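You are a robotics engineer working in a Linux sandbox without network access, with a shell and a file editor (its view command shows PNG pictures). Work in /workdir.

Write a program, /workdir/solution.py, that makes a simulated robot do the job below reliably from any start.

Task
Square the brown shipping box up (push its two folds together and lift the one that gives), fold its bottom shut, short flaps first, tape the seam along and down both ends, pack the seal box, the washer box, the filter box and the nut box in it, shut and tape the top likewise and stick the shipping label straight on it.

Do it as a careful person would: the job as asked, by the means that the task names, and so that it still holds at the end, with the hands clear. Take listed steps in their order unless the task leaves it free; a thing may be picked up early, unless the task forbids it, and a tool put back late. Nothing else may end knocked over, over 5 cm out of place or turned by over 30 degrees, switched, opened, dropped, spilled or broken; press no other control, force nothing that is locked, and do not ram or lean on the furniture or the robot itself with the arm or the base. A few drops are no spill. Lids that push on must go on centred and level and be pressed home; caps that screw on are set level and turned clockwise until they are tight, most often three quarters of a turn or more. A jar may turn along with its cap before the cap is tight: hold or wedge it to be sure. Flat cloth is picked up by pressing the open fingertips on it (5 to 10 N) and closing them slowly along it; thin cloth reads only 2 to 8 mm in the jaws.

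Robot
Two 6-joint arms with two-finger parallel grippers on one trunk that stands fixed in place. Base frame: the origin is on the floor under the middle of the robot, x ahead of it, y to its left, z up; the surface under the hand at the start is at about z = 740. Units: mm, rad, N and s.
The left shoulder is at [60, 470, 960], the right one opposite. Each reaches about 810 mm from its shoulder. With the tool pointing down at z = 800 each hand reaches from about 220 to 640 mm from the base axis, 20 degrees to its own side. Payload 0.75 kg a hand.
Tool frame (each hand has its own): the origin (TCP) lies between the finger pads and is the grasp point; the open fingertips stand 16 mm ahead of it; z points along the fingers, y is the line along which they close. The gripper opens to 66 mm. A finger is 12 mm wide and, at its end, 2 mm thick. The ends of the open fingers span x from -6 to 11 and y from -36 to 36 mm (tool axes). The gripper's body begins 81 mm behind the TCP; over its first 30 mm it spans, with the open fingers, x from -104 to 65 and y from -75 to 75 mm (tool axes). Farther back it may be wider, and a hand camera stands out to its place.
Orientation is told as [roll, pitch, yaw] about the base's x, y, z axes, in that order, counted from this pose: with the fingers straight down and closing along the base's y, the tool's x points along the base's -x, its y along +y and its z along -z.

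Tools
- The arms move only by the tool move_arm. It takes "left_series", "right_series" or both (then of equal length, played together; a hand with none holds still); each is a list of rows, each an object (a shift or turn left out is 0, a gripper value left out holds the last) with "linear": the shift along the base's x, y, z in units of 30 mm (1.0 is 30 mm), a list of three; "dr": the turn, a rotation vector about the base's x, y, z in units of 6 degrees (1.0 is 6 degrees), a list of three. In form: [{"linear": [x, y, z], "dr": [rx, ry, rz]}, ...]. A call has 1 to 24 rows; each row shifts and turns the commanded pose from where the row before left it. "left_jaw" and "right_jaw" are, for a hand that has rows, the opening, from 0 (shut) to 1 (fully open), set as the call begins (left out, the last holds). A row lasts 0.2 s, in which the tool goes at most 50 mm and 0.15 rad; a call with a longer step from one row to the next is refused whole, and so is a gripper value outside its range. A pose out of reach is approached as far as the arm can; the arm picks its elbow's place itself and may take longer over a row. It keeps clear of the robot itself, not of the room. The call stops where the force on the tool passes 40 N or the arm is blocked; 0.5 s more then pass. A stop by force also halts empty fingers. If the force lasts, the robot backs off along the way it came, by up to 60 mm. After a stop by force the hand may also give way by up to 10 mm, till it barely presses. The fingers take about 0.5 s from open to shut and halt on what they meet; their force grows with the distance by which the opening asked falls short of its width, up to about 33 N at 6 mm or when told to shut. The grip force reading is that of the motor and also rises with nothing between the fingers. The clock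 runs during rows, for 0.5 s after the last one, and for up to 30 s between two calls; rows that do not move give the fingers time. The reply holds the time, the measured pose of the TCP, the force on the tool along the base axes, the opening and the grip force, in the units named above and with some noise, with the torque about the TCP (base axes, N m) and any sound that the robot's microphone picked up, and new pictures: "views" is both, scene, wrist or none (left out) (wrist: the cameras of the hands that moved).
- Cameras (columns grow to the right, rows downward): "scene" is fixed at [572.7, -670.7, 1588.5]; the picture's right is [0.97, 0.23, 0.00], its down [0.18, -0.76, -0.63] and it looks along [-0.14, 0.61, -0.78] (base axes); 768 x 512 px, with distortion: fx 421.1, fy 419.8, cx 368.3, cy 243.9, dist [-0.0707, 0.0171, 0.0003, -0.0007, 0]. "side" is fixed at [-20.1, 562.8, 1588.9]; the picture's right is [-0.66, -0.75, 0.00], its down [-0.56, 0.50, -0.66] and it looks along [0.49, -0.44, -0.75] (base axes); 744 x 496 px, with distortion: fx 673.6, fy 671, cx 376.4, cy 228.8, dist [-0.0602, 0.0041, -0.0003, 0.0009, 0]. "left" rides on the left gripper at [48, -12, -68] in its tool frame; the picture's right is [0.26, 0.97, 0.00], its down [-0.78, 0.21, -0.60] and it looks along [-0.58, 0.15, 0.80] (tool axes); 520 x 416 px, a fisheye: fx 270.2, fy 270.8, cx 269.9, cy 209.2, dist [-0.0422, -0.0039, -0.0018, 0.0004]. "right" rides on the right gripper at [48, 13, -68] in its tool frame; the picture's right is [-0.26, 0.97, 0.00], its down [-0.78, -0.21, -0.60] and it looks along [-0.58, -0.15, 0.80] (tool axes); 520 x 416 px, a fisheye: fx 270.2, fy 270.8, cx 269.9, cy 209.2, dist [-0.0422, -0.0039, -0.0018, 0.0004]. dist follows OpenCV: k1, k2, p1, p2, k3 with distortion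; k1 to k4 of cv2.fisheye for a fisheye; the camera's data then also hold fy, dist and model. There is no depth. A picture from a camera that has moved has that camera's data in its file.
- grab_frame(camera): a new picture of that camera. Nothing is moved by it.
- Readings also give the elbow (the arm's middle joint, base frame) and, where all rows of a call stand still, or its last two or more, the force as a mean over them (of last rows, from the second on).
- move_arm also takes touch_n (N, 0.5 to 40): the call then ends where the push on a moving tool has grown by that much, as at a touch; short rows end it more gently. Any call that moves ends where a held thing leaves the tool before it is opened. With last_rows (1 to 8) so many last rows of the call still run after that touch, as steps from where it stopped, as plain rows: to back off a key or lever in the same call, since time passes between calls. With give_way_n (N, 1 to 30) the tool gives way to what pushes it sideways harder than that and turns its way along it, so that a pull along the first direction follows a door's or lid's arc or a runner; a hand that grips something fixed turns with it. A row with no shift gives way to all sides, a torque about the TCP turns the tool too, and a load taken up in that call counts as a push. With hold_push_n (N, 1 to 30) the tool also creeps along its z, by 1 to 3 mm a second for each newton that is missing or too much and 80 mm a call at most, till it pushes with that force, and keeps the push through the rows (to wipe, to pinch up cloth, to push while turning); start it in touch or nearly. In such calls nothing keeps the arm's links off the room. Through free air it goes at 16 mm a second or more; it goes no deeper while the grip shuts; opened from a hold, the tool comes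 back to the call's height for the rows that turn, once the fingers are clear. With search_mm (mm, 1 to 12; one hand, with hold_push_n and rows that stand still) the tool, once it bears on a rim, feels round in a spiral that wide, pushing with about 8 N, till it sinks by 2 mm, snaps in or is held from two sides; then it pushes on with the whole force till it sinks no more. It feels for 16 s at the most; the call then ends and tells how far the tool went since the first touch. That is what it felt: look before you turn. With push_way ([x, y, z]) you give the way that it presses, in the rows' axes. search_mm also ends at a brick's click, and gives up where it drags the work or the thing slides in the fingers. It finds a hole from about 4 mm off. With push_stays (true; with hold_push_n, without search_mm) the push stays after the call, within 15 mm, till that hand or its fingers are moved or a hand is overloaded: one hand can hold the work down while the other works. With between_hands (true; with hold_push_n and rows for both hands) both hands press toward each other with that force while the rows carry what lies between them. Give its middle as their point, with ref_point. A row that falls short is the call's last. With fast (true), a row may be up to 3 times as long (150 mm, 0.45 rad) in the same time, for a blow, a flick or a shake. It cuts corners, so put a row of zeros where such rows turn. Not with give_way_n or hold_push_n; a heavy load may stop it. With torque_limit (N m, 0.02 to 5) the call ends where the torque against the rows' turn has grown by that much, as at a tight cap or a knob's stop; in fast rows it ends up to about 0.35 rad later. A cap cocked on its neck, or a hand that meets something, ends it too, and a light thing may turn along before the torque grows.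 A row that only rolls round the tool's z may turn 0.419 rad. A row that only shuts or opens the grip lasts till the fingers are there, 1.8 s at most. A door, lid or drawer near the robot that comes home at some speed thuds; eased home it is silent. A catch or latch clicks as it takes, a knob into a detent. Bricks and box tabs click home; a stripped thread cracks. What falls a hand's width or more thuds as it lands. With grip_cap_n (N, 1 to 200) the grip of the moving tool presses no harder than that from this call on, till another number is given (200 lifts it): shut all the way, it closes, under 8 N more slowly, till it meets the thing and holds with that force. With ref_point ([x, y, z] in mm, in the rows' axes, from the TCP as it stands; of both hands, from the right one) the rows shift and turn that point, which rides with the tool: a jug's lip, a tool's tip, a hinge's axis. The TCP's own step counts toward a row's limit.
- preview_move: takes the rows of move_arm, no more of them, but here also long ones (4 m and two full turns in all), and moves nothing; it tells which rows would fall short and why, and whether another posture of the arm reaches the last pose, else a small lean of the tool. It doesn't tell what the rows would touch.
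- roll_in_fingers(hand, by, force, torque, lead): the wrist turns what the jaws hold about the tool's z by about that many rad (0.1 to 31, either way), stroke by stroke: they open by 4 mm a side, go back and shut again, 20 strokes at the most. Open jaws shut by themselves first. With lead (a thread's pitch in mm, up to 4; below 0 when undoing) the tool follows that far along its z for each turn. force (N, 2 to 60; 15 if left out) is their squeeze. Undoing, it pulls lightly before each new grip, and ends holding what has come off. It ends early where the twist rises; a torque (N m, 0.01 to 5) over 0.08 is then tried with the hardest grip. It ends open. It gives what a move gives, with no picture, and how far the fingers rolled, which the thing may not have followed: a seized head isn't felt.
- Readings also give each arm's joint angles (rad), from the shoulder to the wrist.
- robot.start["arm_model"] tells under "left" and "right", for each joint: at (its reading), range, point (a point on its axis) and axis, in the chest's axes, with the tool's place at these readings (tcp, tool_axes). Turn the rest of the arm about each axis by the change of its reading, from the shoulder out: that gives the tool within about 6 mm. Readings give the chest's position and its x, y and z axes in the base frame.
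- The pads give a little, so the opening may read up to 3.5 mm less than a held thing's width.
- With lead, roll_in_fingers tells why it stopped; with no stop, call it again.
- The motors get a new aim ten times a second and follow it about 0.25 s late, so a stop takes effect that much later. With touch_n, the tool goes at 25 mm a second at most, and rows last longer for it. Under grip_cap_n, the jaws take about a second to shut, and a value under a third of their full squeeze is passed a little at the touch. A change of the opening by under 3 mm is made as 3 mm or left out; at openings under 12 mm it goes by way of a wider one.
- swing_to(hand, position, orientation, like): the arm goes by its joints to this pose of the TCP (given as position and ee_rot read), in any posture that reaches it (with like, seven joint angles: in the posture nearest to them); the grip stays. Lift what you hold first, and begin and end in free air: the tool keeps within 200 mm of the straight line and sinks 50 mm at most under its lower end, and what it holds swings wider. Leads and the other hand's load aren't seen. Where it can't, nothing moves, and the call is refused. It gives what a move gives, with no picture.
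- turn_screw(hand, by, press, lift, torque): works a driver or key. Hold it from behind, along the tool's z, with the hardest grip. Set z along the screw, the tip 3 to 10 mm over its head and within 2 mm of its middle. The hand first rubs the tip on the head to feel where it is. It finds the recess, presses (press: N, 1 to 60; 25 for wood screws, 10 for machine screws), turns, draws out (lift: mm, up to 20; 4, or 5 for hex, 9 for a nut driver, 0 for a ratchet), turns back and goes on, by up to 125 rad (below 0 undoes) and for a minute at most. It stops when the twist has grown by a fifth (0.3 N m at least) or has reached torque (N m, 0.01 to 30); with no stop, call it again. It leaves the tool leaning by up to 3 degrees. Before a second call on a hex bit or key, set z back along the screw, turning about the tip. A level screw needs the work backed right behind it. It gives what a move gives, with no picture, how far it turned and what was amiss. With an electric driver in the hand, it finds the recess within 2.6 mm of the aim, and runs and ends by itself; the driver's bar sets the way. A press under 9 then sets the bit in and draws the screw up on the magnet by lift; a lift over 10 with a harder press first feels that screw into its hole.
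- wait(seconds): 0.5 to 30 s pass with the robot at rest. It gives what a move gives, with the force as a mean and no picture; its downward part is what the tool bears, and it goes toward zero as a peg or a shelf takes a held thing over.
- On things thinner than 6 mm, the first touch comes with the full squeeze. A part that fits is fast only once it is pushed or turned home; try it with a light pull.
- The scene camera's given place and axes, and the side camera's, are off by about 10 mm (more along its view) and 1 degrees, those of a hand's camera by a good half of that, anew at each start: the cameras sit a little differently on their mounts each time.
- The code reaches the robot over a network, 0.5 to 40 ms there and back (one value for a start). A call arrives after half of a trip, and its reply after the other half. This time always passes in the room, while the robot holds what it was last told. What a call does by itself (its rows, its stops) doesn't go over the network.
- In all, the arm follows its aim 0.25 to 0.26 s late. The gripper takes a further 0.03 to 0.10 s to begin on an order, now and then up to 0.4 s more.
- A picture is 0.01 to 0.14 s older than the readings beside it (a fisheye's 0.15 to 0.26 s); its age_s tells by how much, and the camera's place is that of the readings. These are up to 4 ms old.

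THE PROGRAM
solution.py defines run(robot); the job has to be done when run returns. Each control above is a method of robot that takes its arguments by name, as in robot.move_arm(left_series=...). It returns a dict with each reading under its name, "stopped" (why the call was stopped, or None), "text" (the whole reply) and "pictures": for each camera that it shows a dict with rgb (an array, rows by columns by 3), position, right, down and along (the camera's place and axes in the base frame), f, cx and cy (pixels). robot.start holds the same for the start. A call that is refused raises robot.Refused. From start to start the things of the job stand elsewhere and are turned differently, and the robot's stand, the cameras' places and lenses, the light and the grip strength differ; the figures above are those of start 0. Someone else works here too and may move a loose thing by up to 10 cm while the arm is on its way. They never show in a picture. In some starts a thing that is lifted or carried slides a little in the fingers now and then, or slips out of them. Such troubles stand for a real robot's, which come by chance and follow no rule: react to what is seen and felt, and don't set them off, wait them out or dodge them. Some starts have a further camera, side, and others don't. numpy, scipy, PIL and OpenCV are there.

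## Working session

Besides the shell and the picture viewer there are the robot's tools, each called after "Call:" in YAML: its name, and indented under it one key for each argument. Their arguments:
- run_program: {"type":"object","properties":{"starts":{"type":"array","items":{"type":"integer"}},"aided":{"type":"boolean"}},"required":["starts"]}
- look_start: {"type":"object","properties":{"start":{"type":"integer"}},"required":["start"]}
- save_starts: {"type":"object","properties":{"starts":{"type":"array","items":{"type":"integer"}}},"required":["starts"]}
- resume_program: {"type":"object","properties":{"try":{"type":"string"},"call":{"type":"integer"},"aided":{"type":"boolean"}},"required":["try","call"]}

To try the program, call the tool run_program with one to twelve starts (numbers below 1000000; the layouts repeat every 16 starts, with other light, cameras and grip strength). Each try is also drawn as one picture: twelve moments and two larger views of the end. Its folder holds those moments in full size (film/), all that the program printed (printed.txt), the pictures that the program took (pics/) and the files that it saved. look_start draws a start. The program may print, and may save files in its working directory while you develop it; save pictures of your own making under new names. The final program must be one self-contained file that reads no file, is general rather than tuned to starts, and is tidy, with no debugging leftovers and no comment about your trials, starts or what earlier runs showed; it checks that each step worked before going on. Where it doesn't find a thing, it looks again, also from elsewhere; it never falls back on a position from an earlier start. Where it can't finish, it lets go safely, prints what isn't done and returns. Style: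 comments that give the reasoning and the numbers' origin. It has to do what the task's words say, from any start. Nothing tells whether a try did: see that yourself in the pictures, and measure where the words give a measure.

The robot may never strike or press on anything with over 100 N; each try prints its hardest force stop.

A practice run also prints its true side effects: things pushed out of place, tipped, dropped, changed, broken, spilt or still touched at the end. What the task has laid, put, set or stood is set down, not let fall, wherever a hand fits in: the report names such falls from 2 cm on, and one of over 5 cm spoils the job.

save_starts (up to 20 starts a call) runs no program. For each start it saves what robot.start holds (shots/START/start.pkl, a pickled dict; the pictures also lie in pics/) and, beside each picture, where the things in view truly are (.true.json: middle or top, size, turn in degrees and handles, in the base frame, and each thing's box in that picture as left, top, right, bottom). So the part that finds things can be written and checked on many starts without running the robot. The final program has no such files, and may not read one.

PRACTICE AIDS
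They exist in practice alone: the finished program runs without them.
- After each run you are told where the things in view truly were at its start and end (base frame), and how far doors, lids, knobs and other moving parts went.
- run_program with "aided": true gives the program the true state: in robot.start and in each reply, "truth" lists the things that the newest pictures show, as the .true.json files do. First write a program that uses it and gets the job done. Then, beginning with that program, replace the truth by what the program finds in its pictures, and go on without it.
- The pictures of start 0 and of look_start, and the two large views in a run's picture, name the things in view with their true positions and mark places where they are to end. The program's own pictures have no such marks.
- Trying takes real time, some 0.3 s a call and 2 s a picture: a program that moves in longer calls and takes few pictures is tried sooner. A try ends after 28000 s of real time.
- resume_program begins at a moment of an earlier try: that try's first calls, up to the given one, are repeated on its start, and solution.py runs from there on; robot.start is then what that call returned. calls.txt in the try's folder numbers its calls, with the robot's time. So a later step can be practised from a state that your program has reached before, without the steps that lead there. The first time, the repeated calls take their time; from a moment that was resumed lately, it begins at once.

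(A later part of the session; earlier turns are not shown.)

Call:
run_program:
  starts: [100,101,102,103,104,105,106,107,108,109,110,111]
  aided: true

```text
start 100: the program ran to its end; ended at 51 s after 53 calls; force stops 0; side effects: none; picture: runs/085_start100/film.png
truly, at the start (base frame, mm): brown shipping box middle [410.0, 50.0, 742.0], turned -90.0 degrees; seal box middle [631.0, 421.0, 764.0], turned 150.0 degrees; brown shipping box inside top [365.0, 50.0, 818.0], turned -90.0 degrees; washer box middle [578.0, 336.0, 766.0], turned 145.0 degrees; filter box middle [521.0, 490.0, 763.0], turned 147.0 degrees; nut box middle [468.0, 405.0, 765.0], turned 151.0 degrees; shipping label middle [450.0, -450.0, 821.0], turned -90.0 degrees; brown shipping box back bottom flap middle [321.0, -100.0, 751.0], turned to 0.0 degrees (shut 90.0, open 0.0); brown shipping box front bottom flap middle [321.0, 50.0, 742.0], turned to 0.0 degrees (shut 90.0, open 0.0); order board middle [554.0, 410.0, 743.0], turned 58.0 degrees; brown shipping box back wall middle [410.0, -100.0, 751.0], turned to 178.0 degrees (shut 90.0, open 0.0); brown shipping box left bottom flap middle [325.0, 85.0, 748.0], turned to 0.0 degrees (shut 90.0, open 0.0); brown shipping box right wall middle [410.0, -135.0, 744.0], turned to 2.0 degrees (shut 90.0, open 0.0); brown shipping box left wall middle [410.0, 85.0, 748.0], turned to 2.0 degrees (shut 90.0, open 0.0); brown shipping box back top flap middle [499.0, -100.0, 751.0], turned to 0.0 degrees (shut 90.0, open 0.0); brown shipping box right top flap middle [495.0, -135.0, 744.0], turned to -0.0 degrees (shut 90.0, open 0.0)
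truly, at the end (base frame, mm): brown shipping box middle [410.0, 50.0, 742.0], turned -90.0 degrees; seal box middle [631.0, 421.0, 764.0], turned 150.0 degrees; brown shipping box inside top [365.0, 50.0, 818.0], turned -90.0 degrees; washer box middle [578.0, 336.0, 766.0], turned 145.0 degrees; filter box middle [521.0, 490.0, 763.0], turned 147.0 degrees; nut box middle [468.0, 405.0, 765.0], turned 151.0 degrees; shipping label middle [450.0, -450.0, 821.0], turned -90.0 degrees; order board middle [554.0, 410.0, 743.0], turned 58.0 degrees; label feeder middle [476.0, -450.0, 783.0], turned -90.0 degrees; tape gun board middle [415.0, -385.0, 743.0], turned -90.0 degrees; red tape gun middle [411.0, -315.0, 775.0], turned 0.0 degrees; wiping cloth middle [424.0, 690.0, 766.0], its own corners [[524.0, 655.0, 742.0], [425.0, 685.0, 741.0], [296.0, 761.0, 741.0], [421.0, 651.0, 781.0]], 17% lying open; brown shipping box left top flap middle [495.0, 85.0, 748.0], turned to 0.0 degrees (shut 90.0, open 0.0); brown shipping box left wall middle [410.0, 85.0, 748.0], turned to 2.0 degrees (shut 90.0, open 0.0); brown shipping box left bottom flap middle [325.0, 85.0, 748.0], turned to 0.0 degrees (shut 90.0, open 0.0); work t-shirt middle [640.0, -709.0, 786.0], its own corners (two of the hem, then the upper outer ends) [[642.0, -832.0, 748.0], [620.0, -693.0, 745.0], [766.0, -800.0, 746.0], [579.0, -782.0, 745.0]], the middle of its top edge [670.0, -579.0, 748.0], 13% lying open
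truly, parts that move: brown shipping box back bottom flap turns from 90 (shut) to 0 (open) degrees: 0 at the start, 0 to 0 on the way, 0 at the end; brown shipping box front bottom flap turns from 90 (shut) to 0 (open) degrees: 0 at the start, 0 to 0 on the way, 0 at the end; brown shipping box back wall turns from 90 (shut) to 0 (open) degrees: 178 at the start, 178 to 178 on the way, 178 at the end; brown shipping box left bottom flap turns from 90 (shut) to 0 (open) degrees: 0 at the start, 0 to 0 on the way, 0 at the end; brown shipping box right wall turns from 90 (shut) to 0 (open) degrees: 2 at the start, 2 to 2 on the way, 2 at the end; brown shipping box left wall turns from 90 (shut) to 0 (open) degrees: 2 at the start, 2 to 2 on the way, 2 at the end; brown shipping box back top flap turns from 90 (shut) to 0 (open) degrees: 0 at the start, 0 to 0 on the way, 0 at the end; brown shipping box right top flap turns from 90 (shut) to 0 (open) degrees: -0 at the start, -0 to -0 on the way, -0 at the end

start 101: the program ran to its end; ended at 50 s after 53 calls; force stops 0; side effects: none; picture: runs/085_start101/film.png
truly, at the start (base frame, mm): brown shipping box middle [500.0, 33.0, 742.0], turned -88.0 degrees; seal box middle [603.0, 293.0, 764.0], turned 103.0 degrees; brown shipping box inside top [455.0, 32.0, 818.0], turned -88.0 degrees; washer box middle [504.0, 275.0, 766.0], turned 98.0 degrees; filter box middle [578.0, 421.0, 763.0], turned 100.0 degrees; nut box middle [480.0, 403.0, 765.0], turned 104.0 degrees; shipping label middle [486.0, -518.0, 821.0], turned -92.0 degrees; brown shipping box back bottom flap middle [416.0, -119.0, 751.0], turned to 0.0 degrees (shut 90.0, open 0.0); brown shipping box front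 bottom flap middle [411.0, 30.0, 742.0], turned to 0.0 degrees (shut 90.0, open 0.0); brown shipping box back wall middle [505.0, -116.0, 751.0], turned to 178.0 degrees (shut 90.0, open 0.0); brown shipping box left bottom flap middle [414.0, 66.0, 748.0], turned to 0.0 degrees (shut 90.0, open 0.0); brown shipping box left wall middle [499.0, 69.0, 748.0], turned to 2.0 degrees (shut 90.0, open 0.0); order board middle [542.0, 343.0, 743.0], turned 11.0 degrees; brown shipping box back top flap middle [594.0, -113.0, 751.0], turned to 0.0 degrees (shut 90.0, open 0.0); brown shipping box front top flap middle [589.0, 37.0, 742.0], turned to 0.0 degrees (shut 90.0, open 0.0); brown shipping box left top flap middle [583.0, 72.0, 748.0], turned to 0.0 degrees (shut 90.0, open 0.0)
truly, at the end (base frame, mm): brown shipping box middle [500.0, 33.0, 742.0], turned -88.0 degrees; seal box middle [603.0, 293.0, 764.0], turned 103.0 degrees; brown shipping box inside top [455.0, 32.0, 818.0], turned -88.0 degrees; washer box middle [504.0, 275.0, 766.0], turned 98.0 degrees; filter box middle [578.0, 421.0, 763.0], turned 100.0 degrees; nut box middle [480.0, 403.0, 765.0], turned 104.0 degrees; shipping label middle [486.0, -518.0, 821.0], turned -92.0 degrees; order board middle [542.0, 343.0, 743.0], turned 11.0 degrees; label feeder middle [512.0, -519.0, 783.0], turned -92.0 degrees; tape gun board middle [454.0, -452.0, 743.0], turned -92.0 degrees; red tape gun middle [452.0, -381.0, 775.0], turned -2.0 degrees; wiping cloth middle [474.0, 640.0, 766.0], its own corners [[575.0, 605.0, 742.0], [476.0, 635.0, 741.0], [346.0, 710.0, 741.0], [471.0, 601.0, 781.0]], 17% lying open; brown shipping box left wall middle [499.0, 69.0, 748.0], turned to 2.0 degrees (shut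 90.0, open 0.0); brown shipping box left bottom flap middle [414.0, 66.0, 748.0], turned to 0.0 degrees (shut 90.0, open 0.0); brown shipping box left top flap middle [583.0, 72.0, 748.0], turned to 0.0 degrees (shut 90.0, open 0.0); work t-shirt middle [690.0, -759.0, 786.0], its own corners (two of the hem, then the upper outer ends) [[692.0, -882.0, 748.0], [670.0, -744.0, 745.0], [816.0, -851.0, 746.0], [628.0, -832.0, 745.0]], the middle of its top edge [720.0, -630.0, 748.0], 13% lying open
truly, parts that move: brown shipping box back bottom flap turns from 90 (shut) to 0 (open) degrees: 0 at the start, 0 to 0 on the way, 0 at the end; brown shipping box front bottom flap turns from 90 (shut) to 0 (open) degrees: 0 at the start, 0 to 0 on the way, 0 at the end; brown shipping box back wall turns from 90 (shut) to 0 (open) degrees: 178 at the start, 178 to 178 on the way, 178 at the end; brown shipping box left bottom flap turns from 90 (shut) to 0 (open) degrees: 0 at the start, 0 to 0 on the way, 0 at the end; brown shipping box left wall turns from 90 (shut) to 0 (open) degrees: 2 at the start, 2 to 2 on the way, 2 at the end; brown shipping box back top flap turns from 90 (shut) to 0 (open) degrees: 0 at the start, 0 to 0 on the way, 0 at the end; brown shipping box front top flap turns from 90 (shut) to 0 (open) degrees: 0 at the start, 0 to 0 on the way, 0 at the end; brown shipping box left top flap turns from 90 (shut) to 0 (open) degrees: 0 at the start, 0 to 0 on the way, 0 at the end

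start 102: the program ran to its end; ended at 50 s after 53 calls; force stops 0; side effects: none; picture: runs/085_start102/film.png
truly, at the start (base frame, mm): brown shipping box middle [422.0, 221.0, 742.0], turned -107.0 degrees; seal box middle [540.0, 552.0, 764.0], turned -175.0 degrees; brown shipping box inside top [379.0, 234.0, 818.0], turned -107.0 degrees; washer box middle [544.0, 452.0, 766.0], turned 180.0 degrees; filter box middle [410.0, 546.0, 763.0], turned -178.0 degrees; nut box middle [415.0, 446.0, 765.0], turned -174.0 degrees; shipping label middle [475.0, -368.0, 821.0], turned -90.0 degrees; brown shipping box back wall middle [377.0, 78.0, 751.0], turned to 178.0 degrees (shut 90.0, open 0.0); brown shipping box back bottom flap middle [292.0, 104.0, 751.0], turned to 0.0 degrees (shut 90.0, open 0.0); brown shipping box back top flap middle [462.0, 52.0, 751.0], turned to 0.0 degrees (shut 90.0, open 0.0); brown shipping box front bottom flap middle [337.0, 247.0, 742.0], turned to 0.0 degrees (shut 90.0, open 0.0); red tape gun middle [436.0, -233.0, 775.0], turned 0.0 degrees; brown shipping box front top flap middle [506.0, 195.0, 742.0], turned to 0.0 degrees (shut 90.0, open 0.0); brown shipping box left wall middle [432.0, 255.0, 748.0], turned to 2.0 degrees (shut 90.0, open 0.0); brown shipping box left bottom flap middle [351.0, 280.0, 748.0], turned to 0.0 degrees (shut 90.0, open 0.0); brown shipping box left top flap middle [513.0, 229.0, 748.0], turned to 0.0 degrees (shut 90.0, open 0.0)
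truly, at the end (base frame, mm): brown shipping box middle [422.0, 221.0, 742.0], turned -107.0 degrees; seal box middle [540.0, 552.0, 764.0], turned -175.0 degrees; brown shipping box inside top [379.0, 234.0, 818.0], turned -107.0 degrees; washer box middle [544.0, 452.0, 766.0], turned 180.0 degrees; filter box middle [410.0, 546.0, 763.0], turned -178.0 degrees; nut box middle [415.0, 446.0, 765.0], turned -174.0 degrees; shipping label middle [475.0, -368.0, 821.0], turned -90.0 degrees; order board middle [482.0, 500.0, 743.0], turned 93.0 degrees; label feeder middle [501.0, -369.0, 783.0], turned -90.0 degrees; brown shipping box left bottom flap middle [351.0, 280.0, 748.0], turned to 0.0 degrees (shut 90.0, open 0.0); brown shipping box left wall middle [432.0, 255.0, 748.0], turned to 2.0 degrees (shut 90.0, open 0.0); tape gun board middle [440.0, -303.0, 743.0], turned -90.0 degrees; brown shipping box front bottom flap middle [337.0, 247.0, 742.0], turned to 0.0 degrees (shut 90.0, open 0.0); red tape gun middle [436.0, -233.0, 775.0], turned 0.0 degrees; brown shipping box left top flap middle [513.0, 229.0, 748.0], turned to 0.0 degrees (shut 90.0, open 0.0); brown shipping box front top flap middle [506.0, 195.0, 742.0], turned to 0.0 degrees (shut 90.0, open 0.0)
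truly, parts that move: brown shipping box back wall turns from 90 (shut) to 0 (open) degrees: 178 at the start, 178 to 178 on the way, 178 at the end; brown shipping box back bottom flap turns from 90 (shut) to 0 (open) degrees: 0 at the start, 0 to 0 on the way, 0 at the end; brown shipping box back top flap turns from 90 (shut) to 0 (open) degrees: 0 at the start, 0 to 0 on the way, 0 at the end; brown shipping box front bottom flap turns from 90 (shut) to 0 (open) degrees: 0 at the start, 0 to 0 on the way, 0 at the end; brown shipping box front top flap turns from 90 (shut) to 0 (open) degrees: 0 at the start, 0 to 0 on the way, 0 at the end; brown shipping box left wall turns from 90 (shut) to 0 (open) degrees: 2 at the start, 2 to 2 on the way, 2 at the end; brown shipping box left bottom flap turns from 90 (shut) to 0 (open) degrees: 0 at the start, 0 to 0 on the way, 0 at the end; brown shipping box left top flap turns from 90 (shut) to 0 (open) degrees: 0 at the start, 0 to 0 on the way, 0 at the end

start 103: the program ran to its end; ended at 55 s after 54 calls; force stops 0; side effects: none; picture: runs/085_start103/film.png
truly, at the start (base frame, mm): brown shipping box middle [420.0, 195.0, 742.0], turned -105.0 degrees; seal box middle [434.0, 447.0, 764.0], turned 92.0 degrees; brown shipping box inside top [377.0, 206.0, 818.0], turned -105.0 degrees; washer box middle [334.0, 447.0, 766.0], turned 87.0 degrees; filter box middle [434.0, 577.0, 763.0], turned 89.0 degrees; nut box middle [334.0, 577.0, 765.0], turned 93.0 degrees; shipping label middle [459.0, -371.0, 821.0], turned -88.0 degrees; brown shipping box back wall middle [381.0, 50.0, 751.0], turned to 178.0 degrees (shut 90.0, open 0.0); brown shipping box back bottom flap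 middle [296.0, 73.0, 751.0], turned to 0.0 degrees (shut 90.0, open 0.0); brown shipping box right top flap middle [454.0, -6.0, 744.0], turned to -0.0 degrees (shut 90.0, open 0.0); brown shipping box back top flap middle [467.0, 27.0, 751.0], turned to 0.0 degrees (shut 90.0, open 0.0); brown shipping box front bottom flap middle [334.0, 218.0, 742.0], turned to 0.0 degrees (shut 90.0, open 0.0); brown shipping box front top flap middle [506.0, 172.0, 742.0], turned to 0.0 degrees (shut 90.0, open 0.0); brown shipping box left wall middle [429.0, 229.0, 748.0], turned to 2.0 degrees (shut 90.0, open 0.0); brown shipping box left bottom flap middle [347.0, 251.0, 748.0], turned to 0.0 degrees (shut 90.0, open 0.0); red tape gun middle [415.0, -237.0, 775.0], turned 2.0 degrees
truly, at the end (base frame, mm): seal box middle [429.0, 477.0, 764.0], turned 92.0 degrees; brown shipping box inside top [377.0, 206.0, 818.0], turned -105.0 degrees; washer box middle [334.0, 447.0, 766.0], turned 87.0 degrees; filter box middle [434.0, 577.0, 763.0], turned 89.0 degrees; nut box middle [334.0, 577.0, 765.0], turned 93.0 degrees; shipping label middle [459.0, -371.0, 821.0], turned -88.0 degrees; order board middle [384.0, 507.0, 743.0], turned 0.0 degrees; label feeder middle [485.0, -370.0, 783.0], turned -88.0 degrees; tape gun board middle [422.0, -307.0, 743.0], turned -88.0 degrees; red tape gun middle [415.0, -237.0, 775.0], turned 2.0 degrees; wiping cloth middle [424.0, 790.0, 766.0], its own corners [[525.0, 755.0, 742.0], [426.0, 785.0, 741.0], [296.0, 860.0, 741.0], [421.0, 751.0, 781.0]], 17% lying open; brown shipping box left bottom flap middle [347.0, 251.0, 748.0], turned to 0.0 degrees (shut 90.0, open 0.0); work t-shirt middle [640.0, -609.0, 786.0], its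 own corners (two of the hem, then the upper outer ends) [[642.0, -732.0, 748.0], [620.0, -594.0, 745.0], [766.0, -701.0, 746.0], [578.0, -682.0, 745.0]], the middle of its top edge [670.0, -480.0, 748.0], 13% lying open; brown shipping box front bottom flap middle [334.0, 218.0, 742.0], turned to 0.0 degrees (shut 90.0, open 0.0); laundry tub middle [660.0, -600.0, 770.0], turned 0.0 degrees; brown shipping box left wall middle [429.0, 229.0, 748.0], turned to 2.0 degrees (shut 90.0, open 0.0)
truly, parts that move: brown shipping box back wall turns from 90 (shut) to 0 (open) degrees: 178 at the start, 178 to 178 on the way, 178 at the end; brown shipping box back bottom flap turns from 90 (shut) to 0 (open) degrees: 0 at the start, 0 to 0 on the way, 0 at the end; brown shipping box right top flap turns from 90 (shut) to 0 (open) degrees: -0 at the start, -0 to -0 on the way, -0 at the end; brown shipping box back top flap turns from 90 (shut) to 0 (open) degrees: 0 at the start, 0 to 0 on the way, 0 at the end; brown shipping box front bottom flap turns from 90 (shut) to 0 (open) degrees: 0 at the start, 0 to 0 on the way, 0 at the end; brown shipping box front top flap turns from 90 (shut) to 0 (open) degrees: 0 at the start, 0 to 0 on the way, 0 at the end; brown shipping box left wall turns from 90 (shut) to 0 (open) degrees: 2 at the start, 2 to 2 on the way, 2 at the end; brown shipping box left bottom flap turns from 90 (shut) to 0 (open) degrees: 0 at the start, 0 to 0 on the way, 0 at the end

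start 104: the program ran to its end; ended at 50 s after 53 calls; force stops 0; side effects: none; picture: runs/085_start104/film.png
truly, at the start (base frame, mm): brown shipping box middle [499.0, 9.0, 742.0], turned -95.0 degrees; seal box middle [633.0, 361.0, 764.0], turned 133.0 degrees; brown shipping box inside top [455.0, 12.0, 818.0], turned -95.0 degrees; washer box middle [557.0, 296.0, 766.0], turned 128.0 degrees; filter box middle [548.0, 460.0, 763.0], turned 130.0 degrees; nut box middle [472.0, 394.0, 765.0], turned 134.0 degrees; shipping label middle [543.0, -457.0, 821.0], turned -87.0 degrees; brown shipping box back bottom flap middle [398.0, -133.0, 751.0], turned to 0.0 degrees (shut 90.0, open 0.0); brown shipping box front bottom flap middle [411.0, 16.0, 742.0], turned to 0.0 degrees (shut 90.0, open 0.0); brown shipping box left bottom flap middle [417.0, 51.0, 748.0], turned to 0.0 degrees (shut 90.0, open 0.0); brown shipping box right bottom flap middle [399.0, -169.0, 744.0], turned to -0.0 degrees (shut 90.0, open 0.0); brown shipping box back wall middle [487.0, -141.0, 751.0], turned to 178.0 degrees (shut 90.0, open 0.0); brown shipping box left wall middle [502.0, 44.0, 748.0], turned to 2.0 degrees (shut 90.0, open 0.0); brown shipping box right wall middle [484.0, -176.0, 744.0], turned to 2.0 degrees (shut 90.0, open 0.0); brown shipping box back top flap middle [575.0, -148.0, 751.0], turned to 0.0 degrees (shut 90.0, open 0.0); brown shipping box front top flap middle [588.0, 1.0, 742.0], turned to 0.0 degrees (shut 90.0, open 0.0)
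truly, at the end (base frame, mm): brown shipping box middle [499.0, 9.0, 742.0], turned -95.0 degrees; seal box middle [633.0, 361.0, 764.0], turned 133.0 degrees; brown shipping box inside top [455.0, 12.0, 818.0], turned -95.0 degrees; washer box middle [557.0, 296.0, 766.0], turned 128.0 degrees; filter box middle [548.0, 460.0, 763.0], turned 130.0 degrees; nut box middle [472.0, 394.0, 765.0], turned 134.0 degrees; shipping label middle [543.0, -457.0, 821.0], turned -87.0 degrees; order board middle [556.0, 374.0, 743.0], turned 41.0 degrees; label feeder middle [569.0, -456.0, 783.0], turned -87.0 degrees; tape gun board middle [504.0, -394.0, 743.0], turned -87.0 degrees; red tape gun middle [496.0, -324.0, 775.0], turned 3.0 degrees; wiping cloth middle [524.0, 690.0, 766.0], its own corners [[625.0, 655.0, 742.0], [526.0, 685.0, 741.0], [396.0, 760.0, 741.0], [521.0, 651.0, 781.0]], 17% lying open; brown shipping box right wall middle [484.0, -176.0, 744.0], turned to 2.0 degrees (shut 90.0, open 0.0); brown shipping box left bottom flap middle [417.0, 51.0, 748.0], turned to 0.0 degrees (shut 90.0, open 0.0); brown shipping box left wall middle [502.0, 44.0, 748.0], turned to 2.0 degrees (shut 90.0, open 0.0); work t-shirt middle [740.0, -709.0, 786.0], its own corners (two of the hem, then the upper outer ends) [[742.0, -832.0, 748.0], [720.0, -694.0, 745.0], [866.0, -801.0, 746.0], [678.0, -782.0, 745.0]], the middle of its top edge [770.0, -580.0, 748.0], 13% lying open
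truly, parts that move: brown shipping box back bottom flap turns from 90 (shut) to 0 (open) degrees: 0 at the start, 0 to 0 on the way, 0 at the end; brown shipping box front bottom flap turns from 90 (shut) to 0 (open) degrees: 0 at the start, 0 to 0 on the way, 0 at the end; brown shipping box left bottom flap turns from 90 (shut) to 0 (open) degrees: 0 at the start, 0 to 0 on the way, 0 at the end; brown shipping box right bottom flap turns from 90 (shut) to 0 (open) degrees: -0 at the start, -0 to -0 on the way, -0 at the end; brown shipping box back wall turns from 90 (shut) to 0 (open) degrees: 178 at the start, 178 to 178 on the way, 178 at the end; brown shipping box left wall turns from 90 (shut) to 0 (open) degrees: 2 at the start, 2 to 2 on the way, 2 at the end; brown shipping box right wall turns from 90 (shut) to 0 (open) degrees: 2 at the start, 2 to 2 on the way, 2 at the end; brown shipping box back top flap turns from 90 (shut) to 0 (open) degrees: 0 at the start, 0 to 0 on the way, 0 at the end

start 105: the program ran to its end; ended at 52 s after 53 calls; force stops 0; side effects: none; picture: runs/085_start105/film.png
truly, at the start (base frame, mm): brown shipping box middle [447.0, 26.0, 742.0], turned -81.0 degrees; seal box middle [622.0, 387.0, 764.0], turned -154.0 degrees; brown shipping box inside top [403.0, 19.0, 818.0], turned -81.0 degrees; washer box middle [663.0, 296.0, 766.0], turned -159.0 degrees; filter box middle [504.0, 334.0, 763.0], turned -157.0 degrees; nut box middle [545.0, 243.0, 765.0], turned -153.0 degrees; shipping label middle [488.0, -503.0, 821.0], turned -93.0 degrees; brown shipping box back bottom flap middle [382.0, -136.0, 751.0], turned to 0.0 degrees (shut 90.0, open 0.0); brown shipping box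 right bottom flap middle [392.0, -170.0, 744.0], turned to -0.0 degrees (shut 90.0, open 0.0); brown shipping box front bottom flap middle [359.0, 12.0, 742.0], turned to 0.0 degrees (shut 90.0, open 0.0); brown shipping box back wall middle [470.0, -122.0, 751.0], turned to 178.0 degrees (shut 90.0, open 0.0); brown shipping box left bottom flap middle [357.0, 48.0, 748.0], turned to 0.0 degrees (shut 90.0, open 0.0); brown shipping box right wall middle [476.0, -157.0, 744.0], turned to 2.0 degrees (shut 90.0, open 0.0); brown shipping box left wall middle [441.0, 61.0, 748.0], turned to 2.0 degrees (shut 90.0, open 0.0); brown shipping box left top flap middle [525.0, 74.0, 748.0], turned to 0.0 degrees (shut 90.0, open 0.0); order board middle [588.0, 317.0, 743.0], turned 114.0 degrees
truly, at the end (base frame, mm): brown shipping box middle [447.0, 26.0, 742.0], turned -81.0 degrees; seal box middle [622.0, 387.0, 764.0], turned -154.0 degrees; brown shipping box inside top [403.0, 19.0, 818.0], turned -81.0 degrees; washer box middle [663.0, 296.0, 766.0], turned -159.0 degrees; filter box middle [504.0, 334.0, 763.0], turned -157.0 degrees; nut box middle [545.0, 243.0, 765.0], turned -153.0 degrees; shipping label middle [488.0, -503.0, 821.0], turned -93.0 degrees; order board middle [588.0, 317.0, 743.0], turned 114.0 degrees; label feeder middle [514.0, -504.0, 783.0], turned -93.0 degrees; brown shipping box left top flap middle [525.0, 74.0, 748.0], turned to 0.0 degrees (shut 90.0, open 0.0); tape gun board middle [456.0, -436.0, 743.0], turned -93.0 degrees; brown shipping box front top flap middle [534.0, 40.0, 742.0], turned to 0.0 degrees (shut 90.0, open 0.0); red tape gun middle [456.0, -366.0, 775.0], turned -3.0 degrees; brown shipping box left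 wall middle [441.0, 61.0, 748.0], turned to 2.0 degrees (shut 90.0, open 0.0); brown shipping box left bottom flap middle [357.0, 48.0, 748.0], turned to 0.0 degrees (shut 90.0, open 0.0); brown shipping box front bottom flap middle [359.0, 12.0, 742.0], turned to 0.0 degrees (shut 90.0, open 0.0)
truly, parts that move: brown shipping box back bottom flap turns from 90 (shut) to 0 (open) degrees: 0 at the start, 0 to 0 on the way, 0 at the end; brown shipping box right bottom flap turns from 90 (shut) to 0 (open) degrees: -0 at the start, -0 to -0 on the way, -0 at the end; brown shipping box front bottom flap turns from 90 (shut) to 0 (open) degrees: 0 at the start, 0 to 0 on the way, 0 at the end; brown shipping box back wall turns from 90 (shut) to 0 (open) degrees: 178 at the start, 178 to 178 on the way, 178 at the end; brown shipping box left bottom flap turns from 90 (shut) to 0 (open) degrees: 0 at the start, 0 to 0 on the way, 0 at the end; brown shipping box right wall turns from 90 (shut) to 0 (open) degrees: 2 at the start, 2 to 2 on the way, 2 at the end; brown shipping box left wall turns from 90 (shut) to 0 (open) degrees: 2 at the start, 2 to 2 on the way, 2 at the end; brown shipping box left top flap turns from 90 (shut) to 0 (open) degrees: 0 at the start, 0 to 0 on the way, 0 at the end

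start 106: the program ran to its end; ended at 51 s after 53 calls; force stops 0; side effects: none; picture: runs/085_start106/film.png
truly, at the start (base frame, mm): brown shipping box middle [427.0, 35.0, 742.0], turned -90.0 degrees; seal box middle [672.0, 293.0, 764.0], turned 104.0 degrees; brown shipping box inside top [383.0, 35.0, 818.0], turned -90.0 degrees; washer box middle [575.0, 271.0, 766.0], turned 99.0 degrees; filter box middle [644.0, 420.0, 763.0], turned 101.0 degrees; nut box middle [547.0, 398.0, 765.0], turned 105.0 degrees; shipping label middle [485.0, -515.0, 821.0], turned -88.0 degrees; brown shipping box back bottom flap middle [339.0, -115.0, 751.0], turned to 0.0 degrees (shut 90.0, open 0.0); brown shipping box front bottom flap middle [338.0, 35.0, 742.0], turned to 0.0 degrees (shut 90.0, open 0.0); brown shipping box left bottom flap middle [342.0, 70.0, 748.0], turned to 0.0 degrees (shut 90.0, open 0.0); brown shipping box back wall middle [427.0, -115.0, 751.0], turned to 178.0 degrees (shut 90.0, open 0.0); brown shipping box left wall middle [427.0, 70.0, 748.0], turned to 2.0 degrees (shut 90.0, open 0.0); brown shipping box back top flap middle [516.0, -115.0, 751.0], turned to 0.0 degrees (shut 90.0, open 0.0); brown shipping box front top flap middle [516.0, 35.0, 742.0], turned to 0.0 degrees (shut 90.0, open 0.0); brown shipping box left top flap middle [512.0, 70.0, 748.0], turned to 0.0 degrees (shut 90.0, open 0.0); order board middle [610.0, 341.0, 743.0], turned 12.0 degrees
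truly, at the end (base frame, mm): brown shipping box middle [427.0, 35.0, 742.0], turned -90.0 degrees; seal box middle [672.0, 293.0, 764.0], turned 104.0 degrees; brown shipping box inside top [383.0, 35.0, 818.0], turned -90.0 degrees; washer box middle [575.0, 271.0, 766.0], turned 99.0 degrees; filter box middle [644.0, 420.0, 763.0], turned 101.0 degrees; nut box middle [547.0, 398.0, 765.0], turned 105.0 degrees; shipping label middle [485.0, -515.0, 821.0], turned -88.0 degrees; order board middle [610.0, 341.0, 743.0], turned 12.0 degrees; label feeder middle [511.0, -514.0, 783.0], turned -88.0 degrees; tape gun board middle [447.0, -451.0, 743.0], turned -88.0 degrees; red tape gun middle [440.0, -381.0, 775.0], turned 2.0 degrees; wiping cloth middle [474.0, 640.0, 766.0], its own corners [[574.0, 605.0, 742.0], [475.0, 635.0, 741.0], [346.0, 711.0, 741.0], [471.0, 601.0, 781.0]], 17% lying open; brown shipping box left top flap middle [512.0, 70.0, 748.0], turned to 0.0 degrees (shut 90.0, open 0.0); brown shipping box left wall middle [427.0, 70.0, 748.0], turned to 2.0 degrees (shut 90.0, open 0.0); brown shipping box front top flap middle [516.0, 35.0, 742.0], turned to 0.0 degrees (shut 90.0, open 0.0); work t-shirt middle [690.0, -759.0, 786.0], its own corners (two of the hem, then the upper outer ends) [[692.0, -882.0, 748.0], [670.0, -743.0, 745.0], [816.0, -850.0, 746.0], [629.0, -832.0, 745.0]], the middle of its top edge [720.0, -629.0, 748.0], 13% lying open
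truly, parts that move: brown shipping box back bottom flap turns from 90 (shut) to 0 (open) degrees: 0 at the start, 0 to 0 on the way, 0 at the end; brown shipping box front bottom flap turns from 90 (shut) to 0 (open) degrees: 0 at the start, 0 to 0 on the way, 0 at the end; brown shipping box left bottom flap turns from 90 (shut) to 0 (open) degrees: 0 at the start, 0 to 0 on the way, 0 at the end; brown shipping box back wall turns from 90 (shut) to 0 (open) degrees: 178 at the start, 178 to 178 on the way, 178 at the end; brown shipping box left wall turns from 90 (shut) to 0 (open) degrees: 2 at the start, 2 to 2 on the way, 2 at the end; brown shipping box back top flap turns from 90 (shut) to 0 (open) degrees: 0 at the start, 0 to 0 on the way, 0 at the end; brown shipping box front top flap turns from 90 (shut) to 0 (open) degrees: 0 at the start, 0 to 0 on the way, 0 at the end; brown shipping box left top flap turns from 90 (shut) to 0 (open) degrees: 0 at the start, 0 to 0 on the way, 0 at the end

start 107: the program ran to its end; ended at 50 s after 53 calls; force stops 0; side effects: none; picture: runs/085_start107/film.png
truly, at the start (base frame, mm): brown shipping box middle [429.0, 104.0, 742.0], turned -94.0 degrees; seal box middle [567.0, 466.0, 764.0], turned 180.0 degrees; brown shipping box inside top [384.0, 107.0, 818.0], turned -94.0 degrees; washer box middle [563.0, 366.0, 766.0], turned 175.0 degrees; filter box middle [437.0, 471.0, 763.0], turned 177.0 degrees; nut box middle [433.0, 372.0, 765.0], turned -179.0 degrees; shipping label middle [499.0, -413.0, 821.0], turned -86.0 degrees; brown shipping box back bottom flap middle [330.0, -39.0, 751.0], turned to 0.0 degrees (shut 90.0, open 0.0); brown shipping box right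 bottom flap middle [331.0, -75.0, 744.0], turned to -0.0 degrees (shut 90.0, open 0.0); brown shipping box back wall middle [418.0, -46.0, 751.0], turned to 178.0 degrees (shut 90.0, open 0.0); brown shipping box left bottom flap middle [347.0, 145.0, 748.0], turned to 0.0 degrees (shut 90.0, open 0.0); brown shipping box right wall middle [416.0, -81.0, 744.0], turned to 2.0 degrees (shut 90.0, open 0.0); brown shipping box front bottom flap middle [340.0, 110.0, 742.0], turned to 0.0 degrees (shut 90.0, open 0.0); brown shipping box left wall middle [432.0, 139.0, 748.0], turned to 2.0 degrees (shut 90.0, open 0.0); order board middle [505.0, 419.0, 743.0], turned 88.0 degrees; brown shipping box back top flap middle [507.0, -52.0, 751.0], turned to 0.0 degrees (shut 90.0, open 0.0)
truly, at the end (base frame, mm): brown shipping box middle [429.0, 104.0, 742.0], turned -94.0 degrees; seal box middle [567.0, 466.0, 764.0], turned 180.0 degrees; brown shipping box inside top [384.0, 107.0, 818.0], turned -94.0 degrees; washer box middle [563.0, 366.0, 766.0], turned 175.0 degrees; filter box middle [437.0, 471.0, 763.0], turned 177.0 degrees; nut box middle [433.0, 372.0, 765.0], turned -179.0 degrees; shipping label middle [499.0, -413.0, 821.0], turned -86.0 degrees; order board middle [505.0, 419.0, 743.0], turned 88.0 degrees; label feeder middle [525.0, -411.0, 783.0], turned -86.0 degrees; tape gun board middle [460.0, -350.0, 743.0], turned -86.0 degrees; red tape gun middle [450.0, -281.0, 775.0], turned 4.0 degrees; brown shipping box left wall middle [432.0, 139.0, 748.0], turned to 2.0 degrees (shut 90.0, open 0.0); brown shipping box left bottom flap middle [347.0, 145.0, 748.0], turned to 0.0 degrees (shut 90.0, open 0.0); brown shipping box left top flap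 middle [516.0, 133.0, 748.0], turned to 0.0 degrees (shut 90.0, open 0.0); brown shipping box front bottom flap middle [340.0, 110.0, 742.0], turned to 0.0 degrees (shut 90.0, open 0.0); brown shipping box front top flap middle [518.0, 97.0, 742.0], turned to 0.0 degrees (shut 90.0, open 0.0)
truly, parts that move: brown shipping box back bottom flap turns from 90 (shut) to 0 (open) degrees: 0 at the start, 0 to 0 on the way, 0 at the end; brown shipping box right bottom flap turns from 90 (shut) to 0 (open) degrees: -0 at the start, -0 to -0 on the way, -0 at the end; brown shipping box back wall turns from 90 (shut) to 0 (open) degrees: 178 at the start, 178 to 178 on the way, 178 at the end; brown shipping box left bottom flap turns from 90 (shut) to 0 (open) degrees: 0 at the start, 0 to 0 on the way, 0 at the end; brown shipping box right wall turns from 90 (shut) to 0 (open) degrees: 2 at the start, 2 to 2 on the way, 2 at the end; brown shipping box front bottom flap turns from 90 (shut) to 0 (open) degrees: 0 at the start, 0 to 0 on the way, 0 at the end; brown shipping box left wall turns from 90 (shut) to 0 (open) degrees: 2 at the start, 2 to 2 on the way, 2 at the end; brown shipping box back top flap turns from 90 (shut) to 0 (open) degrees: 0 at the start, 0 to 0 on the way, 0 at the end

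start 108: the program ran to its end; ended at 52 s after 53 calls; force stops 0; side effects: none; picture: runs/085_start108/film.png
truly, at the start (base frame, mm): brown shipping box middle [402.0, 85.0, 742.0], turned -107.0 degrees; seal box middle [556.0, 424.0, 764.0], turned -174.0 degrees; brown shipping box inside top [359.0, 98.0, 818.0], turned -107.0 degrees; washer box middle [564.0, 324.0, 766.0], turned -179.0 degrees; filter box middle [427.0, 415.0, 763.0], turned -177.0 degrees; nut box middle [434.0, 315.0, 765.0], turned -173.0 degrees; shipping label middle [450.0, -400.0, 821.0], turned -90.0 degrees; brown shipping box back wall middle [359.0, -58.0, 751.0], turned to 178.0 degrees (shut 90.0, open 0.0); brown shipping box right wall middle [348.0, -92.0, 744.0], turned to 2.0 degrees (shut 90.0, open 0.0); brown shipping box back bottom flap middle [274.0, -32.0, 751.0], turned to 0.0 degrees (shut 90.0, open 0.0); brown shipping box back top flap middle [444.0, -84.0, 751.0], turned to 0.0 degrees (shut 90.0, open 0.0); brown shipping box right bottom flap middle [267.0, -67.0, 744.0], turned to -0.0 degrees (shut 90.0, open 0.0); brown shipping box front bottom flap middle [317.0, 111.0, 742.0], turned to 0.0 degrees (shut 90.0, open 0.0); brown shipping box left wall middle [412.0, 119.0, 748.0], turned to 2.0 degrees (shut 90.0, open 0.0); brown shipping box front top flap middle [487.0, 60.0, 742.0], turned to 0.0 degrees (shut 90.0, open 0.0); brown shipping box left bottom flap middle [331.0, 143.0, 748.0], turned to 0.0 degrees (shut 90.0, open 0.0)
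truly, at the end (base frame, mm): brown shipping box middle [402.0, 85.0, 742.0], turned -107.0 degrees; seal box middle [556.0, 424.0, 764.0], turned -174.0 degrees; brown shipping box inside top [359.0, 98.0, 818.0], turned -107.0 degrees; washer box middle [564.0, 324.0, 766.0], turned -179.0 degrees; filter box middle [427.0, 415.0, 763.0], turned -177.0 degrees; nut box middle [434.0, 315.0, 765.0], turned -173.0 degrees; shipping label middle [450.0, -400.0, 821.0], turned -90.0 degrees; order board middle [500.0, 370.0, 743.0], turned 94.0 degrees; label feeder middle [476.0, -400.0, 783.0], turned -90.0 degrees; tape gun board middle [415.0, -335.0, 743.0], turned -90.0 degrees; brown shipping box left bottom flap middle [331.0, 143.0, 748.0], turned to 0.0 degrees (shut 90.0, open 0.0); brown shipping box left wall middle [412.0, 119.0, 748.0], turned to 2.0 degrees (shut 90.0, open 0.0); red tape gun middle [410.0, -265.0, 775.0], turned 0.0 degrees; brown shipping box left top flap middle [493.0, 94.0, 748.0], turned to 0.0 degrees (shut 90.0, open 0.0); brown shipping box front bottom flap middle [317.0, 111.0, 742.0], turned to 0.0 degrees (shut 90.0, open 0.0); brown shipping box front top flap middle [487.0, 60.0, 742.0], turned to 0.0 degrees (shut 90.0, open 0.0)
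truly, parts that move: brown shipping box back wall turns from 90 (shut) to 0 (open) degrees: 178 at the start, 178 to 178 on the way, 178 at the end; brown shipping box right wall turns from 90 (shut) to 0 (open) degrees: 2 at the start, 2 to 2 on the way, 2 at the end; brown shipping box back bottom flap turns from 90 (shut) to 0 (open) degrees: 0 at the start, 0 to 0 on the way, 0 at the end; brown shipping box back top flap turns from 90 (shut) to 0 (open) degrees: 0 at the start, 0 to 0 on the way, 0 at the end; brown shipping box right bottom flap turns from 90 (shut) to 0 (open) degrees: -0 at the start, -0 to -0 on the way, -0 at the end; brown shipping box front bottom flap turns from 90 (shut) to 0 (open) degrees: 0 at the start, 0 to 0 on the way, 0 at the end; brown shipping box left wall turns from 90 (shut) to 0 (open) degrees: 2 at the start, 2 to 2 on the way, 2 at the end; brown shipping box front top flap turns from 90 (shut) to 0 (open) degrees: 0 at the start, 0 to 0 on the way, 0 at the end

start 109: the program ran to its end; ended at 52 s after 53 calls; force stops 0; side effects: none; picture: runs/085_start109/film.png
truly, at the start (base frame, mm): brown shipping box middle [473.0, 56.0, 742.0], turned -108.0 degrees; seal box middle [405.0, 257.0, 764.0], turned 10.0 degrees; brown shipping box inside top [430.0, 70.0, 818.0], turned -108.0 degrees; washer box middle [391.0, 356.0, 766.0], turned 5.0 degrees; filter box middle [534.0, 276.0, 763.0], turned 7.0 degrees; nut box middle [520.0, 375.0, 765.0], turned 11.0 degrees; shipping label middle [503.0, -498.0, 821.0], turned -86.0 degrees; brown shipping box back bottom flap middle [342.0, -59.0, 751.0], turned to 0.0 degrees (shut 90.0, open 0.0); brown shipping box back wall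 middle [426.0, -86.0, 751.0], turned to 178.0 degrees (shut 90.0, open 0.0); brown shipping box front bottom flap middle [388.0, 84.0, 742.0], turned to 0.0 degrees (shut 90.0, open 0.0); brown shipping box left bottom flap middle [403.0, 116.0, 748.0], turned to 0.0 degrees (shut 90.0, open 0.0); brown shipping box back top flap middle [511.0, -114.0, 751.0], turned to 0.0 degrees (shut 90.0, open 0.0); brown shipping box left wall middle [483.0, 90.0, 748.0], turned to 2.0 degrees (shut 90.0, open 0.0); order board middle [457.0, 315.0, 743.0], turned -82.0 degrees; brown shipping box front top flap middle [557.0, 29.0, 742.0], turned to 0.0 degrees (shut 90.0, open 0.0); brown shipping box left top flap middle [564.0, 63.0, 748.0], turned to 0.0 degrees (shut 90.0, open 0.0)
truly, at the end (base frame, mm): brown shipping box middle [473.0, 56.0, 742.0], turned -108.0 degrees; seal box middle [405.0, 257.0, 764.0], turned 10.0 degrees; brown shipping box inside top [430.0, 70.0, 818.0], turned -108.0 degrees; washer box middle [391.0, 356.0, 766.0], turned 5.0 degrees; filter box middle [534.0, 276.0, 763.0], turned 7.0 degrees; nut box middle [520.0, 375.0, 765.0], turned 11.0 degrees; shipping label middle [503.0, -498.0, 821.0], turned -86.0 degrees; order board middle [457.0, 315.0, 743.0], turned -82.0 degrees; label feeder middle [529.0, -497.0, 783.0], turned -86.0 degrees; tape gun board middle [464.0, -436.0, 743.0], turned -86.0 degrees; red tape gun middle [455.0, -366.0, 775.0], turned 4.0 degrees; wiping cloth middle [474.0, 640.0, 766.0], its own corners [[574.0, 605.0, 742.0], [475.0, 635.0, 741.0], [346.0, 711.0, 741.0], [471.0, 601.0, 781.0]], 17% lying open; brown shipping box left bottom flap middle [403.0, 116.0, 748.0], turned to 0.0 degrees (shut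 90.0, open 0.0); brown shipping box left wall middle [483.0, 90.0, 748.0], turned to 2.0 degrees (shut 90.0, open 0.0); brown shipping box left top flap middle [564.0, 63.0, 748.0], turned to 0.0 degrees (shut 90.0, open 0.0); brown shipping box front bottom flap middle [388.0, 84.0, 742.0], turned to 0.0 degrees (shut 90.0, open 0.0)
truly, parts that move: brown shipping box back bottom flap turns from 90 (shut) to 0 (open) degrees: 0 at the start, 0 to 0 on the way, 0 at the end; brown shipping box back wall turns from 90 (shut) to 0 (open) degrees: 178 at the start, 178 to 178 on the way, 178 at the end; brown shipping box front bottom flap turns from 90 (shut) to 0 (open) degrees: 0 at the start, 0 to 0 on the way, 0 at the end; brown shipping box left bottom flap turns from 90 (shut) to 0 (open) degrees: 0 at the start, 0 to 0 on the way, 0 at the end; brown shipping box back top flap turns from 90 (shut) to 0 (open) degrees: 0 at the start, 0 to 0 on the way, 0 at the end; brown shipping box left wall turns from 90 (shut) to 0 (open) degrees: 2 at the start, 2 to 2 on the way, 2 at the end; brown shipping box front top flap turns from 90 (shut) to 0 (open) degrees: 0 at the start, 0 to 0 on the way, 0 at the end; brown shipping box left top flap turns from 90 (shut) to 0 (open) degrees: 0 at the start, 0 to 0 on the way, 0 at the end

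start 110: the program ran to its end; ended at 53 s after 53 calls; force stops 0; side effects: none; picture: runs/085_start110/film.png
truly, at the start (base frame, mm): brown shipping box middle [410.0, 100.0, 742.0], turned -90.0 degrees; seal box middle [412.0, 472.0, 764.0], turned -116.0 degrees; brown shipping box inside top [365.0, 100.0, 818.0], turned -90.0 degrees; washer box middle [500.0, 424.0, 766.0], turned -121.0 degrees; filter box middle [351.0, 357.0, 763.0], turned -119.0 degrees; nut box middle [439.0, 310.0, 765.0], turned -115.0 degrees; shipping label middle [450.0, -400.0, 821.0], turned -90.0 degrees; brown shipping box back bottom flap middle [321.0, -50.0, 751.0], turned to 0.0 degrees (shut 90.0, open 0.0); brown shipping box front bottom flap middle [321.0, 100.0, 742.0], turned to 0.0 degrees (shut 90.0, open 0.0); brown shipping box left bottom flap middle [325.0, 135.0, 748.0], turned to 0.0 degrees (shut 90.0, open 0.0); brown shipping box back wall middle [410.0, -50.0, 751.0], turned to 178.0 degrees (shut 90.0, open 0.0); brown shipping box left wall middle [410.0, 135.0, 748.0], turned to 2.0 degrees (shut 90.0, open 0.0); brown shipping box back top flap middle [499.0, -50.0, 751.0], turned to 0.0 degrees (shut 90.0, open 0.0); brown shipping box front top flap middle [499.0, 100.0, 742.0], turned to 0.0 degrees (shut 90.0, open 0.0); brown shipping box left top flap middle [495.0, 135.0, 748.0], turned to 0.0 degrees (shut 90.0, open 0.0); order board middle [428.0, 395.0, 743.0], turned 152.0 degrees
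truly, at the end (base frame, mm): brown shipping box middle [410.0, 100.0, 742.0], turned -90.0 degrees; seal box middle [412.0, 472.0, 764.0], turned -116.0 degrees; brown shipping box inside top [365.0, 100.0, 818.0], turned -90.0 degrees; washer box middle [500.0, 424.0, 766.0], turned -121.0 degrees; filter box middle [351.0, 357.0, 763.0], turned -119.0 degrees; nut box middle [439.0, 310.0, 765.0], turned -115.0 degrees; shipping label middle [450.0, -400.0, 821.0], turned -90.0 degrees; order board middle [428.0, 395.0, 743.0], turned 152.0 degrees; label feeder middle [476.0, -400.0, 783.0], turned -90.0 degrees; brown shipping box left wall middle [410.0, 135.0, 748.0], turned to 2.0 degrees (shut 90.0, open 0.0); brown shipping box left top flap middle [495.0, 135.0, 748.0], turned to 0.0 degrees (shut 90.0, open 0.0); tape gun board middle [415.0, -335.0, 743.0], turned -90.0 degrees; brown shipping box left bottom flap middle [325.0, 135.0, 748.0], turned to 0.0 degrees (shut 90.0, open 0.0); brown shipping box front top flap middle [499.0, 100.0, 742.0], turned to 0.0 degrees (shut 90.0, open 0.0); red tape gun middle [411.0, -265.0, 775.0], turned 0.0 degrees; brown shipping box front bottom flap middle [321.0, 100.0, 742.0], turned to 0.0 degrees (shut 90.0, open 0.0)
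truly, parts that move: brown shipping box back bottom flap turns from 90 (shut) to 0 (open) degrees: 0 at the start, 0 to 0 on the way, 0 at the end; brown shipping box front bottom flap turns from 90 (shut) to 0 (open) degrees: 0 at the start, 0 to 0 on the way, 0 at the end; brown shipping box left bottom flap turns from 90 (shut) to 0 (open) degrees: 0 at the start, 0 to 0 on the way, 0 at the end; brown shipping box back wall turns from 90 (shut) to 0 (open) degrees: 178 at the start, 178 to 178 on the way, 178 at the end; brown shipping box left wall turns from 90 (shut) to 0 (open) degrees: 2 at the start, 2 to 2 on the way, 2 at the end; brown shipping box back top flap turns from 90 (shut) to 0 (open) degrees: 0 at the start, 0 to 0 on the way, 0 at the end; brown shipping box front top flap turns from 90 (shut) to 0 (open) degrees: 0 at the start, 0 to 0 on the way, 0 at the end; brown shipping box left top flap turns from 90 (shut) to 0 (open) degrees: 0 at the start, 0 to 0 on the way, 0 at the end

start 111: the program ran to its end; ended at 51 s after 53 calls; force stops 0; side effects: none; picture: runs/085_start111/film.png
truly, at the start (base frame, mm): seal box middle [621.0, 311.0, 764.0], turned -173.0 degrees; brown shipping box inside top [446.0, -22.0, 818.0], turned -106.0 degrees; washer box middle [629.0, 211.0, 766.0], turned -178.0 degrees; filter box middle [491.0, 300.0, 763.0], turned -176.0 degrees; nut box middle [499.0, 200.0, 765.0], turned -172.0 degrees; shipping label middle [486.0, -560.0, 821.0], turned -93.0 degrees; brown shipping box back bottom flap middle [363.0, -154.0, 751.0], turned to 0.0 degrees (shut 90.0, open 0.0); brown shipping box right bottom flap middle [357.0, -189.0, 744.0], turned to -0.0 degrees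 (shut 90.0, open 0.0); brown shipping box back wall middle [448.0, -178.0, 751.0], turned to 178.0 degrees (shut 90.0, open 0.0); brown shipping box right wall middle [439.0, -212.0, 744.0], turned to 2.0 degrees (shut 90.0, open 0.0); brown shipping box front bottom flap middle [404.0, -10.0, 742.0], turned to 0.0 degrees (shut 90.0, open 0.0); brown shipping box left bottom flap middle [417.0, 23.0, 748.0], turned to 0.0 degrees (shut 90.0, open 0.0); brown shipping box back top flap middle [534.0, -203.0, 751.0], turned to 0.0 degrees (shut 90.0, open 0.0); brown shipping box right top flap middle [520.0, -235.0, 744.0], turned to -0.0 degrees (shut 90.0, open 0.0); brown shipping box left wall middle [499.0, 0.0, 748.0], turned to 2.0 degrees (shut 90.0, open 0.0); order board middle [565.0, 256.0, 743.0], turned 95.0 degrees
truly, at the end (base frame, mm): brown shipping box middle [489.0, -34.0, 742.0], turned -106.0 degrees; seal box middle [621.0, 311.0, 764.0], turned -173.0 degrees; brown shipping box inside top [446.0, -22.0, 818.0], turned -106.0 degrees; washer box middle [629.0, 211.0, 766.0], turned -178.0 degrees; filter box middle [491.0, 300.0, 763.0], turned -176.0 degrees; nut box middle [499.0, 200.0, 765.0], turned -172.0 degrees; shipping label middle [486.0, -560.0, 821.0], turned -93.0 degrees; order board middle [565.0, 256.0, 743.0], turned 95.0 degrees; label feeder middle [512.0, -561.0, 783.0], turned -93.0 degrees; tape gun board middle [454.0, -493.0, 743.0], turned -93.0 degrees; brown shipping box left bottom flap middle [417.0, 23.0, 748.0], turned to 0.0 degrees (shut 90.0, open 0.0); brown shipping box left wall middle [499.0, 0.0, 748.0], turned to 2.0 degrees (shut 90.0, open 0.0); red tape gun middle [453.0, -423.0, 775.0], turned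 -3.0 degrees; brown shipping box front bottom flap middle [404.0, -10.0, 742.0], turned to 0.0 degrees (shut 90.0, open 0.0); brown shipping box left top flap middle [581.0, -24.0, 748.0], turned to 0.0 degrees (shut 90.0, open 0.0); brown shipping box front top flap middle [575.0, -58.0, 742.0], turned to 0.0 degrees (shut 90.0, open 0.0)
truly, parts that move: brown shipping box back bottom flap turns from 90 (shut) to 0 (open) degrees: 0 at the start, 0 to 0 on the way, 0 at the end; brown shipping box right bottom flap turns from 90 (shut) to 0 (open) degrees: -0 at the start, -0 to -0 on the way, -0 at the end; brown shipping box back wall turns from 90 (shut) to 0 (open) degrees: 178 at the start, 178 to 178 on the way, 178 at the end; brown shipping box right wall turns from 90 (shut) to 0 (open) degrees: 2 at the start, 2 to 2 on the way, 2 at the end; brown shipping box front bottom flap turns from 90 (shut) to 0 (open) degrees: 0 at the start, 0 to 0 on the way, 0 at the end; brown shipping box left bottom flap turns from 90 (shut) to 0 (open) degrees: 0 at the start, 0 to 0 on the way, 0 at the end; brown shipping box back top flap turns from 90 (shut) to 0 (open) degrees: 0 at the start, 0 to 0 on the way, 0 at the end; brown shipping box right top flap turns from 90 (shut) to 0 (open) degrees: -0 at the start, -0 to -0 on the way, -0 at the end
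```

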